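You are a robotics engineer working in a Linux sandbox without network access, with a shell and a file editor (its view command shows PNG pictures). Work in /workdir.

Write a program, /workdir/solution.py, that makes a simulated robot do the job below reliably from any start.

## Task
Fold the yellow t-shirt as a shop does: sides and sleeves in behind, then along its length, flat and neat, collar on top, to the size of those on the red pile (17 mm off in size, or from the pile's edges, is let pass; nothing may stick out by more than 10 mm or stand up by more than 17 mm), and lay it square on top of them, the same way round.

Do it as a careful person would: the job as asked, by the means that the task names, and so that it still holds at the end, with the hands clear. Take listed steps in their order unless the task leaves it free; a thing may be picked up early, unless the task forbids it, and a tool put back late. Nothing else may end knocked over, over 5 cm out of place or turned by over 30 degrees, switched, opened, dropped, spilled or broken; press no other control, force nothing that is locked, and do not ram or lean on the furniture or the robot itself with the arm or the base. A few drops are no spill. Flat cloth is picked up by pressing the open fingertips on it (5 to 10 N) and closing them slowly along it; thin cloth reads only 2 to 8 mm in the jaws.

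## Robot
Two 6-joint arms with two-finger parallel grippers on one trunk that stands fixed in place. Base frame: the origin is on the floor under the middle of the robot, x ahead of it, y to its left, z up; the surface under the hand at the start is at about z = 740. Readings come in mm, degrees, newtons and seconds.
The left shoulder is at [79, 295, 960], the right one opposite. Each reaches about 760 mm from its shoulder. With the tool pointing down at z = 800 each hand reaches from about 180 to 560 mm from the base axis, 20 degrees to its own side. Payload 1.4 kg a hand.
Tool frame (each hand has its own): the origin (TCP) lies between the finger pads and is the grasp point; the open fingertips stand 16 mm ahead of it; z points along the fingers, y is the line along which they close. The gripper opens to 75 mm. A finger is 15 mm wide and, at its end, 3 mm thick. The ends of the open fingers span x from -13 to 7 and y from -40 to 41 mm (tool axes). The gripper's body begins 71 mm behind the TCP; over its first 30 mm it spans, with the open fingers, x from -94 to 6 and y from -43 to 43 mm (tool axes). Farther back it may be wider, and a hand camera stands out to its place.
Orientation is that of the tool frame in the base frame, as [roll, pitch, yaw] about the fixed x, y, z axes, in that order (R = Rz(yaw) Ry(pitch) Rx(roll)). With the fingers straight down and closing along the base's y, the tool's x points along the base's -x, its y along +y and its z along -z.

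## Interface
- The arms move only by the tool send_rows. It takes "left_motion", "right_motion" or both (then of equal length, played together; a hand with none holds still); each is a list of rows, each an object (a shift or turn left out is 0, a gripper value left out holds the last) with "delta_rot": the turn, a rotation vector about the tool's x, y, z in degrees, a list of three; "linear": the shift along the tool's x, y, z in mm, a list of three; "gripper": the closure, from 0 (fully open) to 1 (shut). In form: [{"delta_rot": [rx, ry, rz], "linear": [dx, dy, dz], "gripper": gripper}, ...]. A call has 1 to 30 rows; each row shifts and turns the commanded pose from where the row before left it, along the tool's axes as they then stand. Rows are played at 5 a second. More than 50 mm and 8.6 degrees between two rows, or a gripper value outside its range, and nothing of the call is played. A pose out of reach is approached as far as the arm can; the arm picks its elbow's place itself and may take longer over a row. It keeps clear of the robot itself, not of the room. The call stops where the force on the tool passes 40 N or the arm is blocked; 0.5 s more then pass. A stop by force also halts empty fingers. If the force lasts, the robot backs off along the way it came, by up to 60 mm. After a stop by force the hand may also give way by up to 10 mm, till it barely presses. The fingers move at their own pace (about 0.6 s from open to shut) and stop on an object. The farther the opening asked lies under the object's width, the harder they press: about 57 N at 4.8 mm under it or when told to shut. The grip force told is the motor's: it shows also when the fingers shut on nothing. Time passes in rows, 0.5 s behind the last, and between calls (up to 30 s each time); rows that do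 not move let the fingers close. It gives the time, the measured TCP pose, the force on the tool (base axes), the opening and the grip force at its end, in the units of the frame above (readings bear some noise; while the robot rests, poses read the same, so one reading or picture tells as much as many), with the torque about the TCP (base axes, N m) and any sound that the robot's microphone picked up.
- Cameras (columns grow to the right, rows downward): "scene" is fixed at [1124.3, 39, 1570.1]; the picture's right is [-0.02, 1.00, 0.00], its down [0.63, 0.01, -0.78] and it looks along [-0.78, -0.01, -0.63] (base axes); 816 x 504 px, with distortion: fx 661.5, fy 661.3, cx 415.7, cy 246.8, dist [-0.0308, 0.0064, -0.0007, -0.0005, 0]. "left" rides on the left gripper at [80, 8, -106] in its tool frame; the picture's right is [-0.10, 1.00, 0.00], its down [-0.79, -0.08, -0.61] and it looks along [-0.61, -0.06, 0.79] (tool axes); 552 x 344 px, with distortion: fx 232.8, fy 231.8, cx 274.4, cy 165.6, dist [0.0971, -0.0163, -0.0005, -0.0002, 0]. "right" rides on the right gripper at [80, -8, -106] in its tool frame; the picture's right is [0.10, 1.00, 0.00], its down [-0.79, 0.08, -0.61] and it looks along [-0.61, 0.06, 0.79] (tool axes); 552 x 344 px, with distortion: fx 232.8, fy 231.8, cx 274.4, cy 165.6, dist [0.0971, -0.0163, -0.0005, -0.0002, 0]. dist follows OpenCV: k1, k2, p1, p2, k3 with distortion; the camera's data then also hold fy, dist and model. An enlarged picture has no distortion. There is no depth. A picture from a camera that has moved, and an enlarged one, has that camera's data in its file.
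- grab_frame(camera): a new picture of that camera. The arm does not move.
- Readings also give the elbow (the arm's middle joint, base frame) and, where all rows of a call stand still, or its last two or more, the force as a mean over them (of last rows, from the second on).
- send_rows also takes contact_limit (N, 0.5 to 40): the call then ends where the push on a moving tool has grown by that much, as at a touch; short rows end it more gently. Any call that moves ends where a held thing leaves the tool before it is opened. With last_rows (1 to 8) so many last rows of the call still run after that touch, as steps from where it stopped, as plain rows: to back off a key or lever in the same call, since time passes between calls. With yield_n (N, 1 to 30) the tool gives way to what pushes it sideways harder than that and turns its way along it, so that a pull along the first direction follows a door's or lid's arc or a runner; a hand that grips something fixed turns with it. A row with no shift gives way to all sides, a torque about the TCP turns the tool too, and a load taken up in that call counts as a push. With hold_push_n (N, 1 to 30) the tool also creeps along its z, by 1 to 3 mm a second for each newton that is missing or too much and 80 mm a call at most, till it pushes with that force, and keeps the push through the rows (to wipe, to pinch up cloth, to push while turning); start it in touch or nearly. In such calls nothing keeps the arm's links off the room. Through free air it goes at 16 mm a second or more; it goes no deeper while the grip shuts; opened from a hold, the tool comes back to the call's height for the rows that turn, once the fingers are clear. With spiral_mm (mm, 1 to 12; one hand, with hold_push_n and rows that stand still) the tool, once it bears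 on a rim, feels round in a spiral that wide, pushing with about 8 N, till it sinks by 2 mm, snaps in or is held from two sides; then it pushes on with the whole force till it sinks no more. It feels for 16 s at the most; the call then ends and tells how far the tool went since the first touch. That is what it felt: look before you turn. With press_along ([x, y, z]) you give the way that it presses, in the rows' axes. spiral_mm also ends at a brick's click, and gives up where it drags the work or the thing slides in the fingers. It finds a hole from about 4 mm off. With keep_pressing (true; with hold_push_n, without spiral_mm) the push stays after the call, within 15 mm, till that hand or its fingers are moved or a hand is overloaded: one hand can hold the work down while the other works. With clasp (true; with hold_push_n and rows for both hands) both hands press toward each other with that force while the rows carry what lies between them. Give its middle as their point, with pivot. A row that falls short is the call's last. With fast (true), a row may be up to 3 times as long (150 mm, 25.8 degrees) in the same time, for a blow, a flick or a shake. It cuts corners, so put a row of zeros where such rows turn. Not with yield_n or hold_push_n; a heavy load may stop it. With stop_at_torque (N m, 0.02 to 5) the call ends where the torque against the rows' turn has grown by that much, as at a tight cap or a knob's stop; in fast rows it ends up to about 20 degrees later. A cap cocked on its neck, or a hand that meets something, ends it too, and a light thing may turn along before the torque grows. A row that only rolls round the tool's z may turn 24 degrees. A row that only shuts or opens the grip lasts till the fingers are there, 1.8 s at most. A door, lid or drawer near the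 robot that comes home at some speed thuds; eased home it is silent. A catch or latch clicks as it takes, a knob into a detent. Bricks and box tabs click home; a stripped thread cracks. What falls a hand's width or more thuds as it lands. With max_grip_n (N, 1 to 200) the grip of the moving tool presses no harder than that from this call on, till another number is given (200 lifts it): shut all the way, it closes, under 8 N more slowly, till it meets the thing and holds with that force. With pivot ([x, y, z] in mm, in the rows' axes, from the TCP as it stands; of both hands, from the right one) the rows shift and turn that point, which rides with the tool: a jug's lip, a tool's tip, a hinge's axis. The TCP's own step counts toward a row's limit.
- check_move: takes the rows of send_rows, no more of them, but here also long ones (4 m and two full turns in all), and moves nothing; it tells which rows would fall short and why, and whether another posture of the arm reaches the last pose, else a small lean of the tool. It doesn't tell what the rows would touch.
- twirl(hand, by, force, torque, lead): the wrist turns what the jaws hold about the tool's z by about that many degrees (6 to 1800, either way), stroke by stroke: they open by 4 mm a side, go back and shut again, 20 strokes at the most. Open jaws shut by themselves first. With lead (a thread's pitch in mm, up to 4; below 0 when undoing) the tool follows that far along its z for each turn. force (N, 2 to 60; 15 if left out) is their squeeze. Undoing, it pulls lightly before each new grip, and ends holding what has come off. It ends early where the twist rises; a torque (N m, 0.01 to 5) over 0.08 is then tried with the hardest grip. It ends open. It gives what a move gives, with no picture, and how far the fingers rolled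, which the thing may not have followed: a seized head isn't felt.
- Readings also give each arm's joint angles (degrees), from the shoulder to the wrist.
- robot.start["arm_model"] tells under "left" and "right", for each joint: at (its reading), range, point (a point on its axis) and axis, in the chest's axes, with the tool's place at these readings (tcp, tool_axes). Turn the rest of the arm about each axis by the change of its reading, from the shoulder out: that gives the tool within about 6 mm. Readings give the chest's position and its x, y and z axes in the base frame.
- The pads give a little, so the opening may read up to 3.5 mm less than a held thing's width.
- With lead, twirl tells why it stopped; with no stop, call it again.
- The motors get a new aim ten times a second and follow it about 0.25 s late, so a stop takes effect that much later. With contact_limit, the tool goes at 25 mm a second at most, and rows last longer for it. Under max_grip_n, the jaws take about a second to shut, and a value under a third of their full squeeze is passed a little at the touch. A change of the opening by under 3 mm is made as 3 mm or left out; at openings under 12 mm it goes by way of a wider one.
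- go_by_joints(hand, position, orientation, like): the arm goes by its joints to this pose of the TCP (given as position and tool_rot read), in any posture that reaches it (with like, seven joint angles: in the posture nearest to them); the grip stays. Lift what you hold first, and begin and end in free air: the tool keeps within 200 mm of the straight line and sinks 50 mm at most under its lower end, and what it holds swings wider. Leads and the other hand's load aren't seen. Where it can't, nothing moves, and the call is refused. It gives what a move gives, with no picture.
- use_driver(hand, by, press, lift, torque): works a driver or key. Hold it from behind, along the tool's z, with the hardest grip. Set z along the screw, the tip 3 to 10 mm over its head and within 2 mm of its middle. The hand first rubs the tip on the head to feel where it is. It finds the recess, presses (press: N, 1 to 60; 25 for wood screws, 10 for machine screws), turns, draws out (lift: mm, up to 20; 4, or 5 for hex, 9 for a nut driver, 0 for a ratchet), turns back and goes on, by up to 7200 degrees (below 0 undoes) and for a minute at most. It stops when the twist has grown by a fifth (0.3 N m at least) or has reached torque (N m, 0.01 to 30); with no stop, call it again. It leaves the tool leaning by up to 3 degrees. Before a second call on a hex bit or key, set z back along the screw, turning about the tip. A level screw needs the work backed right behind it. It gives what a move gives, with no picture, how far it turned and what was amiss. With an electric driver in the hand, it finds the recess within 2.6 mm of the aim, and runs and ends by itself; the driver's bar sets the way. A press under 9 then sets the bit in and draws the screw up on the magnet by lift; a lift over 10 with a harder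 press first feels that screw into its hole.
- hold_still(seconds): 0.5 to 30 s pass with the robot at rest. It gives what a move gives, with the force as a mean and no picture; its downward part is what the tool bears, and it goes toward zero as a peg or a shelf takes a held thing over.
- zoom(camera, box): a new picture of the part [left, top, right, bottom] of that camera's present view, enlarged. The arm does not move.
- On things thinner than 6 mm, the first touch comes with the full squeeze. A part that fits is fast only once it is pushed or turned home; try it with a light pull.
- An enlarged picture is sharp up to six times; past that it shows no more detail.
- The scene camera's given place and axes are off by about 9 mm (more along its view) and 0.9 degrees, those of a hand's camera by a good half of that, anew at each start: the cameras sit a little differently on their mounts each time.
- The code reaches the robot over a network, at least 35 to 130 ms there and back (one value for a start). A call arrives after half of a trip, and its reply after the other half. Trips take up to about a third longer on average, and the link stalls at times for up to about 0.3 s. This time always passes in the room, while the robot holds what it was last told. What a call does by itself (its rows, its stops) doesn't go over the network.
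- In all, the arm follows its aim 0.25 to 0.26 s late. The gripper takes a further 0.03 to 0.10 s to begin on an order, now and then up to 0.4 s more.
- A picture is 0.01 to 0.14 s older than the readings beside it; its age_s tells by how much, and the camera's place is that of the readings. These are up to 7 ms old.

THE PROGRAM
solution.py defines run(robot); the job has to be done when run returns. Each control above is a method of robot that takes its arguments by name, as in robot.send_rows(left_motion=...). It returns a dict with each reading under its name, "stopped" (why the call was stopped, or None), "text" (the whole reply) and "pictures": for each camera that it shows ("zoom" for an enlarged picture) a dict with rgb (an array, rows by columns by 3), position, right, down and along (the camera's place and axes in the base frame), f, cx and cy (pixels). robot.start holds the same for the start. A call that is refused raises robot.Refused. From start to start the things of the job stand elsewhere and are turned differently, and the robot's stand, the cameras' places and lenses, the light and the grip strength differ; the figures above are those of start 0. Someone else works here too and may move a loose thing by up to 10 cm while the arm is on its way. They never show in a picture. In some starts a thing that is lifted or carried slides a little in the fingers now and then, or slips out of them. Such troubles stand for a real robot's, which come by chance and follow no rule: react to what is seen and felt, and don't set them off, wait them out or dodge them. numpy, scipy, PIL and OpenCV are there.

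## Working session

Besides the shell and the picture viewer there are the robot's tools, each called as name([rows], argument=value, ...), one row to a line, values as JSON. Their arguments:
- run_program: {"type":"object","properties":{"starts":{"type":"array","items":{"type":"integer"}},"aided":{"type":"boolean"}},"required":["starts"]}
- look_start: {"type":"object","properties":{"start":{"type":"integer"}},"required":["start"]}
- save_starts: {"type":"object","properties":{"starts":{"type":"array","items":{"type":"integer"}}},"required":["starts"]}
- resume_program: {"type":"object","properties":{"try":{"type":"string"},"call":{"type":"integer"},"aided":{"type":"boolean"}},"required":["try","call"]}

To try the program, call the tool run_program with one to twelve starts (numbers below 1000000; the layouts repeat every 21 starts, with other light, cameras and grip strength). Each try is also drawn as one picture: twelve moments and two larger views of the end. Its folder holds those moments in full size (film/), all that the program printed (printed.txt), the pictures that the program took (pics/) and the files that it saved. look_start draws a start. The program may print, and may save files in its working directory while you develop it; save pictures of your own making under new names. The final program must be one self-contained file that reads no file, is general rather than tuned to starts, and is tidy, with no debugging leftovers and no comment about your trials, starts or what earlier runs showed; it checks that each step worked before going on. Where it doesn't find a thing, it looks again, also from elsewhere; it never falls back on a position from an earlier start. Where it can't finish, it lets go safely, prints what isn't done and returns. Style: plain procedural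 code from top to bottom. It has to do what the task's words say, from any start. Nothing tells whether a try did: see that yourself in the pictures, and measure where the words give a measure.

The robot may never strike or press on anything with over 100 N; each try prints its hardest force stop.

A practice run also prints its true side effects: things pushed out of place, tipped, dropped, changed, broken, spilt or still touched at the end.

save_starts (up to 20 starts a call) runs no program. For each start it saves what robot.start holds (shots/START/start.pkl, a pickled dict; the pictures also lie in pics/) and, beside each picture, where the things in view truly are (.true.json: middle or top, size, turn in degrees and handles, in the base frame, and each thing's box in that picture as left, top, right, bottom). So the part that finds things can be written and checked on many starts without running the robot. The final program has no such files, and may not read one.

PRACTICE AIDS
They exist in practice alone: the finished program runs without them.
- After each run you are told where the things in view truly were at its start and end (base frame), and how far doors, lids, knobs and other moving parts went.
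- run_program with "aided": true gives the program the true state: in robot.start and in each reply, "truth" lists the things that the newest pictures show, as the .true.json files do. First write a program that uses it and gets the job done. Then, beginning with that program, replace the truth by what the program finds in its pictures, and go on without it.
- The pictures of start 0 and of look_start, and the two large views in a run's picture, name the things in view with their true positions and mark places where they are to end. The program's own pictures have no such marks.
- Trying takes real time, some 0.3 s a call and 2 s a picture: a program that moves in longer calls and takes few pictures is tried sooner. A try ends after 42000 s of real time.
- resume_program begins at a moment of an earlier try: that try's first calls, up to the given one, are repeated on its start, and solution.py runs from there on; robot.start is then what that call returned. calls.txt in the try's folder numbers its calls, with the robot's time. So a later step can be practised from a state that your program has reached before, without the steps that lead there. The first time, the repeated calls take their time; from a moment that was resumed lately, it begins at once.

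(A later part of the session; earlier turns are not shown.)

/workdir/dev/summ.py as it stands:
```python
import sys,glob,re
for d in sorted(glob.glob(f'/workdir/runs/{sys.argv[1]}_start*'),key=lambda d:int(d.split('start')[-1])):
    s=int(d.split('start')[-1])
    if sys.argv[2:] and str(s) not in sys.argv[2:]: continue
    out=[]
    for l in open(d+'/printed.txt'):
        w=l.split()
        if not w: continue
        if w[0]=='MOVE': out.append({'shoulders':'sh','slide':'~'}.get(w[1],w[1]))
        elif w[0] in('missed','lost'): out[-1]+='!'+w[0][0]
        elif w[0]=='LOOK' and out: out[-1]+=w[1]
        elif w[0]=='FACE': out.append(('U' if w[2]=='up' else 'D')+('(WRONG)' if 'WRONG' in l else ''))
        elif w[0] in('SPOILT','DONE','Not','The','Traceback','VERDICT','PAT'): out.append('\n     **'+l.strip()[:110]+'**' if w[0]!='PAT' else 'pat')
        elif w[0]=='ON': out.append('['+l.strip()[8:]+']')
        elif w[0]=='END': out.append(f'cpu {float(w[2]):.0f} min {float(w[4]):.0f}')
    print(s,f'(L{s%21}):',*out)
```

run_program(starts=[23,24,25,27,28,31,54,42,43,47,55,35], aided=true)

```text
start 23: the program ran to its end; ended at 425 s after 294 calls; force stops 0; side effects: none; picture: runs/030_start23/film.png
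truly, at the start (base frame, mm): yellow t-shirt middle [394.0, 143.0, 772.0], its own corners (two of the hem, then the upper outer ends) [[329.0, 146.0, 741.0], [366.0, 137.0, 741.0], [422.0, 50.0, 741.0], [341.0, 220.0, 741.0]], the middle of its top edge [491.0, 130.0, 741.0], 22% lying open; folded red t-shirt middle [426.0, -261.0, 771.0], turned -92.0 degrees; folded red t-shirt middle [425.0, -260.0, 750.0], turned -95.0 degrees
truly, at the end (base frame, mm): yellow t-shirt middle [407.0, -260.0, 795.0], its own corners (two of the hem, then the upper outer ends) [[482.0, -256.0, 792.0], [471.0, -318.0, 789.0], [384.0, -269.0, 788.0], [447.0, -218.0, 790.0]], the middle of its top edge [523.0, -272.0, 783.0], 27% lying open; folded red t-shirt middle [426.0, -261.0, 771.0], turned -92.0 degrees

start 24: the program ran to its end; ended at 597 s after 380 calls; force stops 0; side effects: none; picture: runs/030_start24/film.png
truly, at the start (base frame, mm): yellow t-shirt middle [465.0, -296.0, 772.0], its own corners (two of the hem, then the upper outer ends) [[426.0, -245.0, 741.0], [444.0, -279.0, 741.0], [413.0, -378.0, 741.0], [490.0, -206.0, 741.0]], the middle of its top edge [518.0, -379.0, 741.0], 22% lying open; folded red t-shirt middle [268.0, -499.0, 771.0], turned -131.0 degrees; folded red t-shirt middle [272.0, -495.0, 750.0], turned -133.0 degrees
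truly, at the end (base frame, mm): yellow t-shirt middle [255.0, -484.0, 793.0], its own corners (two of the hem, then the upper outer ends) [[330.0, -523.0, 792.0], [292.0, -555.0, 790.0], [223.0, -518.0, 791.0], [325.0, -410.0, 757.0]], the middle of its top edge [333.0, -570.0, 783.0], 29% lying open; folded red t-shirt middle [268.0, -499.0, 771.0], turned -131.0 degrees; folded red t-shirt middle [272.0, -495.0, 750.0], turned -133.0 degrees

start 25: the program ran to its end; ended at 1261 s after 783 calls; force stops 0; side effects: none; picture: runs/030_start25/film.png
truly, at the start (base frame, mm): yellow t-shirt middle [561.0, 57.0, 773.0], its own corners (two of the hem, then the upper outer ends) [[498.0, 71.0, 741.0], [533.0, 57.0, 741.0], [573.0, -39.0, 741.0], [522.0, 142.0, 741.0]], the middle of its top edge [654.0, 28.0, 741.0], 22% lying open; folded red t-shirt middle [441.0, -298.0, 771.0], turned -76.0 degrees; folded red t-shirt middle [439.0, -289.0, 750.0], turned -79.0 degrees
truly, at the end (base frame, mm): yellow t-shirt middle [617.0, 123.0, 748.0], its own corners (two of the hem, then the upper outer ends) [[456.0, -24.0, 742.0], [695.0, -122.0, 747.0], [569.0, 139.0, 741.0], [486.0, 298.0, 749.0]], the middle of its top edge [701.0, 300.0, 742.0], 58% lying open; folded red t-shirt middle [441.0, -297.0, 771.0], turned -76.0 degrees

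start 27: the program ran to its end; ended at 557 s after 336 calls; force stops 0; side effects: none; picture: runs/030_start27/film.png
truly, at the start (base frame, mm): yellow t-shirt middle [535.0, 56.0, 772.0], its own corners (two of the hem, then the upper outer ends) [[471.0, 49.0, 741.0], [509.0, 47.0, 741.0], [577.0, -31.0, 741.0], [470.0, 125.0, 741.0]], the middle of its top edge [632.0, 59.0, 741.0], 22% lying open; folded red t-shirt middle [405.0, -262.0, 771.0], turned -87.0 degrees; folded red t-shirt middle [405.0, -258.0, 750.0], turned -90.0 degrees
truly, at the end (base frame, mm): yellow t-shirt middle [391.0, -267.0, 794.0], its own corners (two of the hem, then the upper outer ends) [[469.0, -255.0, 790.0], [469.0, -317.0, 796.0], [379.0, -254.0, 805.0], [420.0, -218.0, 795.0]], the middle of its top edge [504.0, -264.0, 783.0], 27% lying open; folded red t-shirt middle [405.0, -262.0, 771.0], turned -87.0 degrees

start 28: the program ran to its end; ended at 917 s after 593 calls; force stops 0; side effects: none; picture: runs/030_start28/film.png
truly, at the start (base frame, mm): yellow t-shirt middle [508.0, 11.0, 772.0], its own corners (two of the hem, then the upper outer ends) [[443.0, 13.0, 741.0], [481.0, 5.0, 741.0], [538.0, -80.0, 741.0], [453.0, 87.0, 741.0]], the middle of its top edge [605.0, 1.0, 741.0], 22% lying open; folded red t-shirt middle [458.0, -360.0, 771.0], turned -92.0 degrees; folded red t-shirt middle [457.0, -359.0, 750.0], turned -94.0 degrees
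truly, at the end (base frame, mm): yellow t-shirt middle [454.0, -363.0, 794.0], its own corners (two of the hem, then the upper outer ends) [[542.0, -341.0, 791.0], [515.0, -418.0, 788.0], [461.0, -409.0, 798.0], [486.0, -325.0, 794.0]], the middle of its top edge [562.0, -360.0, 783.0], 29% lying open; folded red t-shirt middle [458.0, -360.0, 771.0], turned -92.0 degrees; folded red t-shirt middle [457.0, -359.0, 750.0], turned -94.0 degrees

start 31: the program ran to its end; ended at 1247 s after 857 calls; force stops 0; side effects: none; picture: runs/030_start31/film.png
truly, at the start (base frame, mm): yellow t-shirt middle [513.0, -39.0, 772.0], its own corners (two of the hem, then the upper outer ends) [[456.0, -8.0, 741.0], [486.0, -32.0, 741.0], [498.0, -134.0, 741.0], [499.0, 54.0, 741.0]], the middle of its top edge [594.0, -93.0, 741.0], 22% lying open; folded red t-shirt middle [399.0, -309.0, 771.0], turned -76.0 degrees; folded red t-shirt middle [397.0, -300.0, 750.0], turned -78.0 degrees
truly, at the end (base frame, mm): yellow t-shirt middle [596.0, 113.0, 747.0], its own corners (two of the hem, then the upper outer ends) [[598.0, 50.0, 742.0], [656.0, -125.0, 741.0], [375.0, 23.0, 751.0], [715.0, 330.0, 756.0]], the middle of its top edge [486.0, 257.0, 742.0], 76% lying open; folded red t-shirt middle [399.0, -309.0, 771.0], turned -76.0 degrees; folded red t-shirt middle [397.0, -300.0, 750.0], turned -78.0 degrees

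start 54: the program ran to its end; ended at 1211 s after 777 calls; force stops 1, the hardest at 40 N; side effects: none; picture: runs/030_start54/film.png
truly, at the start (base frame, mm): yellow t-shirt middle [482.0, -128.0, 772.0], its own corners (two of the hem, then the upper outer ends) [[419.0, -145.0, 741.0], [457.0, -141.0, 741.0], [537.0, -208.0, 741.0], [408.0, -70.0, 741.0]], the middle of its top edge [578.0, -111.0, 741.0], 23% lying open; folded red t-shirt middle [466.0, -403.0, 771.0], turned -81.0 degrees; folded red t-shirt middle [466.0, -394.0, 750.0], turned -84.0 degrees
truly, at the end (base frame, mm): yellow t-shirt middle [391.0, 151.0, 762.0], its own corners (two of the hem, then the upper outer ends) [[407.0, 189.0, 753.0], [406.0, 239.0, 765.0], [429.0, 63.0, 752.0], [418.0, 161.0, 741.0]], the middle of its top edge [374.0, 34.0, 747.0], 25% lying open; folded red t-shirt middle [466.0, -404.0, 771.0], turned -81.0 degrees; folded red t-shirt middle [466.0, -394.0, 750.0], turned -84.0 degrees

start 42: the program ran to its end; ended at 972 s after 620 calls; force stops 1, the hardest at 40 N; side effects: none; picture: runs/030_start42/film.png
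truly, at the start (base frame, mm): yellow t-shirt middle [426.0, 78.0, 773.0], its own corners (two of the hem, then the upper outer ends) [[365.0, 58.0, 741.0], [403.0, 64.0, 741.0], [486.0, 2.0, 741.0], [349.0, 131.0, 741.0]], the middle of its top edge [521.0, 102.0, 741.0], 22% lying open; folded red t-shirt middle [627.0, -184.0, 771.0], turned -46.0 degrees; folded red t-shirt middle [625.0, -184.0, 750.0], turned -48.0 degrees
truly, at the end (base frame, mm): yellow t-shirt middle [618.0, -200.0, 794.0], its own corners (two of the hem, then the upper outer ends) [[669.0, -115.0, 791.0], [702.0, -167.0, 792.0], [632.0, -243.0, 798.0], [526.0, -157.0, 787.0]], the middle of its top edge [694.0, -117.0, 793.0], 27% lying open

start 43: the program ran to its end; ended at 421 s after 284 calls; force stops 0; side effects: none; picture: runs/030_start43/film.png
truly, at the start (base frame, mm): yellow t-shirt middle [508.0, -76.0, 773.0], its own corners (two of the hem, then the upper outer ends) [[446.0, -58.0, 741.0], [480.0, -75.0, 741.0], [513.0, -173.0, 741.0], [475.0, 11.0, 741.0]], the middle of its top edge [599.0, -112.0, 741.0], 22% lying open; folded red t-shirt middle [493.0, -376.0, 771.0], turned -109.0 degrees; folded red t-shirt middle [491.0, -370.0, 750.0], turned -112.0 degrees
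truly, at the end (base frame, mm): yellow t-shirt middle [470.0, -369.0, 794.0], its own corners (two of the hem, then the upper outer ends) [[573.0, -367.0, 792.0], [533.0, -442.0, 787.0], [440.0, -376.0, 786.0], [452.0, -370.0, 791.0]], the middle of its top edge [578.0, -409.0, 783.0], 28% lying open; folded red t-shirt middle [493.0, -376.0, 771.0], turned -109.0 degrees; folded red t-shirt middle [491.0, -370.0, 750.0], turned -112.0 degrees

start 47: the program ran to its end; ended at 379 s after 260 calls; force stops 0; side effects: none; picture: runs/030_start47/film.png
truly, at the start (base frame, mm): yellow t-shirt middle [461.0, -253.0, 773.0], its own corners (two of the hem, then the upper outer ends) [[401.0, -231.0, 741.0], [434.0, -250.0, 741.0], [460.0, -350.0, 741.0], [434.0, -163.0, 741.0]], the middle of its top edge [550.0, -294.0, 741.0], 22% lying open; folded red t-shirt middle [522.0, -508.0, 771.0], turned -80.0 degrees; folded red t-shirt middle [521.0, -499.0, 750.0], turned -82.0 degrees
truly, at the end (base frame, mm): yellow t-shirt middle [499.0, -506.0, 794.0], its own corners (two of the hem, then the upper outer ends) [[576.0, -467.0, 789.0], [567.0, -523.0, 795.0], [494.0, -569.0, 790.0], [527.0, -444.0, 795.0]], the middle of its top edge [611.0, -494.0, 783.0], 28% lying open

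start 55: the program ran to its end; ended at 1314 s after 813 calls; force stops 0; side effects: none; picture: runs/030_start55/film.png
truly, at the start (base frame, mm): yellow t-shirt middle [377.0, -372.0, 773.0], its own corners (two of the hem, then the upper outer ends) [[355.0, -311.0, 741.0], [362.0, -349.0, 741.0], [303.0, -434.0, 741.0], [428.0, -293.0, 741.0]], the middle of its top edge [403.0, -466.0, 741.0], 22% lying open
truly, at the end (base frame, mm): yellow t-shirt middle [500.0, -215.0, 745.0], its own corners (two of the hem, then the upper outer ends) [[397.0, -458.0, 745.0], [247.0, -197.0, 745.0], [551.0, -13.0, 754.0], [650.0, -355.0, 749.0]], the middle of its top edge [670.0, -124.0, 742.0], 89% lying open; folded red t-shirt middle [116.0, -514.0, 771.0], turned -146.0 degrees; folded red t-shirt middle [114.0, -513.0, 750.0], turned -149.0 degrees

start 35: the program ran to its end; ended at 150 s after 98 calls; force stops 0; side effects: none; picture: runs/030_start35/film.png
truly, at the start (base frame, mm): yellow t-shirt middle [329.0, 418.0, 772.0], its own corners (two of the hem, then the upper outer ends) [[296.0, 362.0, 741.0], [321.0, 391.0, 741.0], [424.0, 400.0, 741.0], [235.0, 407.0, 741.0]], the middle of its top edge [385.0, 498.0, 741.0], 22% lying open
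truly, at the end (base frame, mm): yellow t-shirt middle [530.0, 219.0, 761.0], its own corners (two of the hem, then the upper outer ends) [[776.0, 193.0, 752.0], [603.0, -16.0, 760.0], [348.0, 157.0, 741.0], [577.0, 364.0, 743.0]], the middle of its top edge [406.0, 320.0, 742.0], 75% lying open
```

```bash
cd /workdir/dev; python3 summ.py 030 | cut -c1-400 | head -150
```

```text
23 (L2): line#56 ends#68 cuffs#80 hem#92 D sh#107 D hem#122 D sh#137 D tug#152 D side#178 ~#189 side#209 ~#220 length!m#231 length#250 tow#262 [[-8.7 -5.9] turn -2.6 size [223.3 189.1] off 13.0] nudge#274 [[-3.2 -3. ] turn 0.7 size [224.8 192.5] off 4.5] pat pat pat#290 [[-3.5 -3.5] turn 0.5 size [224.5 193.2] off 4.6] U 
     **VERDICT size [0.6 9.1] corners [-4.1  2.1 -4.7 -0.  -2.8 -9.1 -2.2 -6.9] out 4.8 red 0** 
     **DONE** 
     **The shirt is folded and lies on the pile.** cpu 78 min 88
24 (L3): line#62 line#77 ends#89 hem#101 U sh#116 D(WRONG) line#130 ends#142 hem#154 D sh#169 D tug#184 hem#196 D side#217 ~#231 side#251 ~#262 length#282 ~#293 tow#311 [[-5.7 -9.9] turn 5.5 size [229.3 185.5] off 21.3] nudge!m#325 [[ -6.  -11.4] turn 4.9 size [227.5 181.4] off 21.4] nudge#340 [[-3.3 -6.9] turn 5.4 size [230.5 189.3] off 18.1] nudge#353 [[-1.1 -3.5] turn -0.1 size [233.7 189.8] of
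     **VERDICT size [10.1  7.5] corners [ 2.6 -1.1 -7.4 -0.8 -7.7 -8.3  2.3 -8.6] out 9.3 red 0** 
     **DONE** 
     **The shirt is folded and lies on the pile.** cpu 108 min 114
25 (L4): line#59 ends#71 D sh#86 D sh#104 D tug#119 D side#145 ~#156 side!l#169 
     **SPOILT a side is not folded in straight**#176 hem#188 D line#203 ends#215 U(WRONG) hem#230 U(WRONG) side!m#243 side#263 ~#274 side#300 ~#311 length!m#322 length#341 ~#352 tow!m#363 tow#375 [[ 2.7 -8. ] turn 0.1 size [210.3 182.7] off 8.2] pat pat pat#394 [[  2.7 -10.3] turn 2.2 size [212.8 187.8] off 14.5] nudge#407 [[ 1.5 -4.5] turn -3.9 size [212.7 186.4] off 12.0] nudge#420 [[ 3.8 -4.2] 
     **VERDICT size [-10.7   2.5] corners [  1.9  -9.4  12.9   2.5   2.4   0.2  -8.6 -11.7] out 13.1 red 0** 
     **SPOILT cloth sticks out the collar is not on top**#449 line#461 ends#473 hem#485 U sh#500 hem#512 D sh#529 D side#555 ~#569 side#589 ~#603 length#622 ~#633 tow#646 [[  7.9 -22.3] turn -9.0 size [221.2 185.6] off 40.7] nudge#659 [[  0.4 -13.2] turn -1.3 size [213.6 191.2] off 15.6] nudge#672 [[-0.8 -5.3] turn 3.5 size [210.9 199.4] off 11.8] nudge#685 [[-2.2 -3.7] turn 1.3 size [212.5 198.2]
     **VERDICT size [ 4.  23.6] corners [  2.2  11.9  -1.7  19.8  -9.1  -3.6  -5.2 -11.5] out 14.4 red 0** 
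     **SPOILT it is not of the pile's size it is not square on the pile cloth sticks out**#758 line#770 ends#782 
     **Not done: dev time limit** cpu 205 min 216
27 (L6): line#56 line#68 ends#83 hem#95 D sh#110 D hem#128 D line#143 D sh#158 D sh#173 D tug#191 D sh#206 D side#229 ~#240 side#260 ~#271 length#292 tow#304 [[ -5.7 -21.3] turn -6.2 size [223.  188.4] off 33.8] nudge#316 [[-0.  -2.5] turn 1.9 size [224.3 185.5] off 6.2] pat pat pat#332 [[-0.4 -4.9] turn 2.1 size [226.3 188.4] off 9.1] U 
     **VERDICT size [5.6 3.6] corners [ -1.1   1.   -6.5  -7.3   0.3 -10.8   5.8  -2.6] out 5.6 red 0** 
     **DONE** 
     **The shirt is folded and lies on the pile.** cpu 109 min 111
28 (L7): line#59 ends#74 hem#86 U sh#101 hem#116 D side#139 ~#150 side#170 ~#181 length!m#192 length#211 ~#225 tow#237 [[-2.6 -3.5] turn 8.7 size [237.3 192.3] off 22.6] nudge#249 [[-1.4  3.9] turn 2.8 size [239.7 196.1] off 10.0] nudge#261 [[-0.2  2.5] turn 1.4 size [243.4 193.2] off 5.5] pat#271 [[0.5 2.6] turn 0.9 size [243.8 192.1] off 4.5] U 
     **VERDICT size [17.9  7.4] corners [ 8.1  8.1 -9.9  4.4 -7.  -2.9 11.   0.8] out 14.3 red 0** 
     **SPOILT it is not of the pile's size cloth sticks out**#284 line#302 ends#317 hem#329 line#341 line#353 ends#371 U(WRONG) sh#386 hem#398 U sh#415 D hem#430 D sh#445 D side#467 ~#478 side#497 ~#508 length!m#519 length#538 ~#552 tow#567 [[ 3.5 -8.7] turn -7.4 size [223.  189.3] off 23.8] nudge#579 [[ 2.9 -2.6] turn -2.1 size [224.3 191.3] off 6.7] pat#589 [[ 2.5 -4. ] turn -2.3 size [225.5 192
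     **VERDICT size [1.9 8.3] corners [  7.2  -4.4   5.4   4.5  -2.3  -3.6  -0.5 -12.6] out 7.8 red 0** 
     **DONE** 
     **The shirt is folded and lies on the pile.** cpu 168 min 158
31 (L10): line#56 ends#68 cuffs#80 hem#95 D tug#109 D tug#124 D sh#139 hem#151 D side#173 ~#184 side#203 ~#214 length#233 tow#245 [[-3.5 -8.5] turn 1.7 size [218.4 210.3] off 11.8] nudge#257 [[ 3.9 -5.3] turn 1.8 size [218.1 209.9] off 8.8] nudge#269 [[-3.1 -0.1] turn 0.5 size [222.4 211.3] off 4.1] U 
     **VERDICT size [ 1.8 23.7] corners [ -3.2  12.7  -5.   10.7  -3.1 -12.9  -1.3 -11. ] out 11.5 red 0** 
     **SPOILT it is not of the pile's size cloth sticks out**#279 line#291 ends#303 hem#318 D(WRONG) sh#332 hem#344 U sh#359 hem#371 D side#396 ~#407 side!m#422 side!m#437 side!m#454 side!m#476 side!m#494 side!m#511 side!m#528 
     **SPOILT a side is not folded in**#535 D sh#550 D sh#565 D hem#580 D sh#598 D side#621 ~#632 side#655 ~#666 length#685 tow#700 [[ -3.5 -15.4] turn -5.1 size [219.  197.8] off 25.6] nudge#712 [[ 1.  -2.8] turn 1.9 size [223.3 201.3] off 6.5] pat pat#725 [[-0.6 -1.3] turn 3.5 size [222.3 204.1] off 8.2] nudge#737 [[-1.7  2.6] turn 1.6 size [224. 206.] off 5.9] pat#747 [[-2.8  3.2] turn 1.5 size
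     **VERDICT size [ 4.2 20.2] corners [-3.5 16.2 -7.6 10.3 -2.1 -9.9  1.9 -3.9] out 3.8 red 0** 
     **SPOILT it is not of the pile's size it is not square on the pile**#757 line#769 ends#781 hem#793 hem#805 line#817 ends#832 line#844 ends#856 
     **Not done: dev time limit** cpu 224 min 217
35 (L14): line#56 ends#71 hem#83 D sh#97 
     **Not done: the shirt is not spread out: no hand can lift it** cpu 28 min 36
42 (L0): line#59 ends#71 hem#83 U sh#98 hem#110 D side#132 ~#143 side#166 ~#177 length#196 ~#207 tow#219 [[-2.5  4.3] turn 9.7 size [245.6 201.3] off 26.5] nudge#232 [[ 4.5 -9.1] turn 2.4 size [237.9 212. ] off 14.1] nudge!m#243 [[ 3.6 -8. ] turn 3.0 size [240.  209.5] off 14.5] nudge#255 [[ 1.4 -2.9] turn 1.7 size [239.7 208.1] off 6.5] pat pat pat#271 [[-0.9 -3.2] turn 2.5 size [242.8 207. ] off
     **VERDICT size [19.9 15.7] corners [  1.4  12.6 -18.4   7.  -13.5  -8.6   6.3  -3. ] out 8.3 red 0** 
     **SPOILT it is not of the pile's size it is not square on the pile**#313 line#325 ends#337 line#349 ends#361 hem#373 line#385 ends#400 line#412 ends#427 hem#442 D sh#457 D hem#475 D side#501 ~#512 side#532 ~#543 length#563 ~#574 tow#587 [[-1.9 -1.3] turn 0.4 size [219. 205.] off 2.7] pat pat pat#603 [[-2.  -1.3] turn -0.0 size [219.4 204.4] off 2.1] pat pat#616 [[-1.2 -0.2] turn 1.2 size [219
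     **VERDICT size [-5.5  6.2] corners [-6.1  5.1 -0.6  0.6  3.7 -5.5 -1.9 -1. ] out 5.7 red 0** 
     **DONE** 
     **The shirt is folded and lies on the pile.** cpu 167 min 170
43 (L1): line!m#55 line#70 ends#85 cuffs#97 line#112 ends#124 cuffs#136 D side#159 ~#170 side#190 ~#201 length#220 ~#231 tow#243 [[-4.5 -5.9] turn 1.1 size [223.2 200.4] off 8.0] nudge#255 [[-5.2 -4. ] turn 0.3 size [222.4 196.6] off 5.7] pat pat#268 [[-6.1 -5.2] turn 0.8 size [226.6 198.6] off 7.4] nudge#280 [[-4.5 -2.9] turn 1.8 size [226.7 197. ] off 7.6] U 
     **VERDICT size [-2.  11.9] corners [ -8.6   6.5  -6.5  -0.5  -0.4 -12.2  -2.5  -5.3] out 5.1 red 0** 
     **DONE** 
     **The shirt is folded and lies on the pile.** cpu 67 min 88
47 (L5): line#56 ends#68 U sh#83 hem#95 D side#120 ~#131 side#151 ~#162 length#182 ~#193 tow#205 [[-7.4 -7.1] turn 6.0 size [227.3 197. ] off 19.5] nudge!m#216 [[-8.2 -7.5] turn 5.2 size [223.8 197.8] off 18.0] nudge#228 [[ 0.8 -4.8] turn 5.6 size [228.4 195.2] off 16.4] nudge#240 [[-5.3  2.2] turn -0.2 size [230.1 195.2] off 5.7] pat pat pat#256 [[-7.8  0.6] turn -1.1 size [230.6 193.9] off 9.7] 
     **VERDICT size [6.6 1.2] corners [ -2.7  -1.1  -9.2   3.3 -12.9   2.2  -6.4  -2.2] out 4.5 red 0** 
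     **DONE** 
     **The shirt is folded and lies on the pile.** cpu 65 min 75
54 (L12): line#62 ends#74 U sh#89 hem!m#102 line#117 ends#132 D sh#150 D tug#164 D tug#178 D hem#193 D sh#208 D hem#222 D tug#239 hem#251 D side#272 ~#283 side#303 ~#314 length#333 ~#344 tow#357 
     **SPOILT the shirt is not folded to the pile's size**#367 line#379 ends#391 U(WRONG) sh#409 line#421 ends#436 cuffs#451 hem#463 U sh#478 hem#493 D tug#508 D hem#523 D side#548 ~#562 side#578 ~#589 length#608 tow#620 [[  6.2 -12.6] turn -0.6 size [219.9 197.4] off 13.8] nudge#632 [[ 1.9 -5.1] turn -1.1 size [219.3 204.2] off 7.2] nudge#644 [[ 0.  -4.1] turn 0.1 size [217.2 204.9] off 4.2] pat 
     **VERDICT size [-2.7 16.4] corners [  0.1   2.1   2.8   3.4   1.6 -13.   -1.  -14.2] out 4.3 red 0** 
     **SPOILT it is not of the pile's size**#680 line#692 ends#704 hem#716 line#728 line#740 ends#752 hem#764 line#776 
     **Not done: dev time limit** cpu 206 min 217
55 (L13): line#68 ends#83 line#95 line#110 ends#122 U sh#137 D side#159 ~#173 
     **SPOILT a side is not folded in straight**#180 line#195 ends#213 U sh#228 D hem#243 D tug#258 D tug#273 D side#295 ~#306 side#326 ~#337 ~#348 ~#359 length#397 ~#408 tow#426 
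     **SPOILT the shirt is not folded to the pile's size**#439 line#451 ends#466 cuffs#478 U(WRONG) hem#493 U sh#511 D hem#526 D side#549 ~#560 
     **SPOILT the shirt no longer lies flat**#567 line#579 ends#591 U sh#609 hem#621 D side#643 ~#654 side#673 ~#684 ~#695 length#724 
     **SPOILT the shirt is not folded to the pile's size**#731 line#746 ends#761 cuffs#773 hem#785 U sh#800 hem#812 
     **Not done: dev time limit** cpu 251 min 218
```

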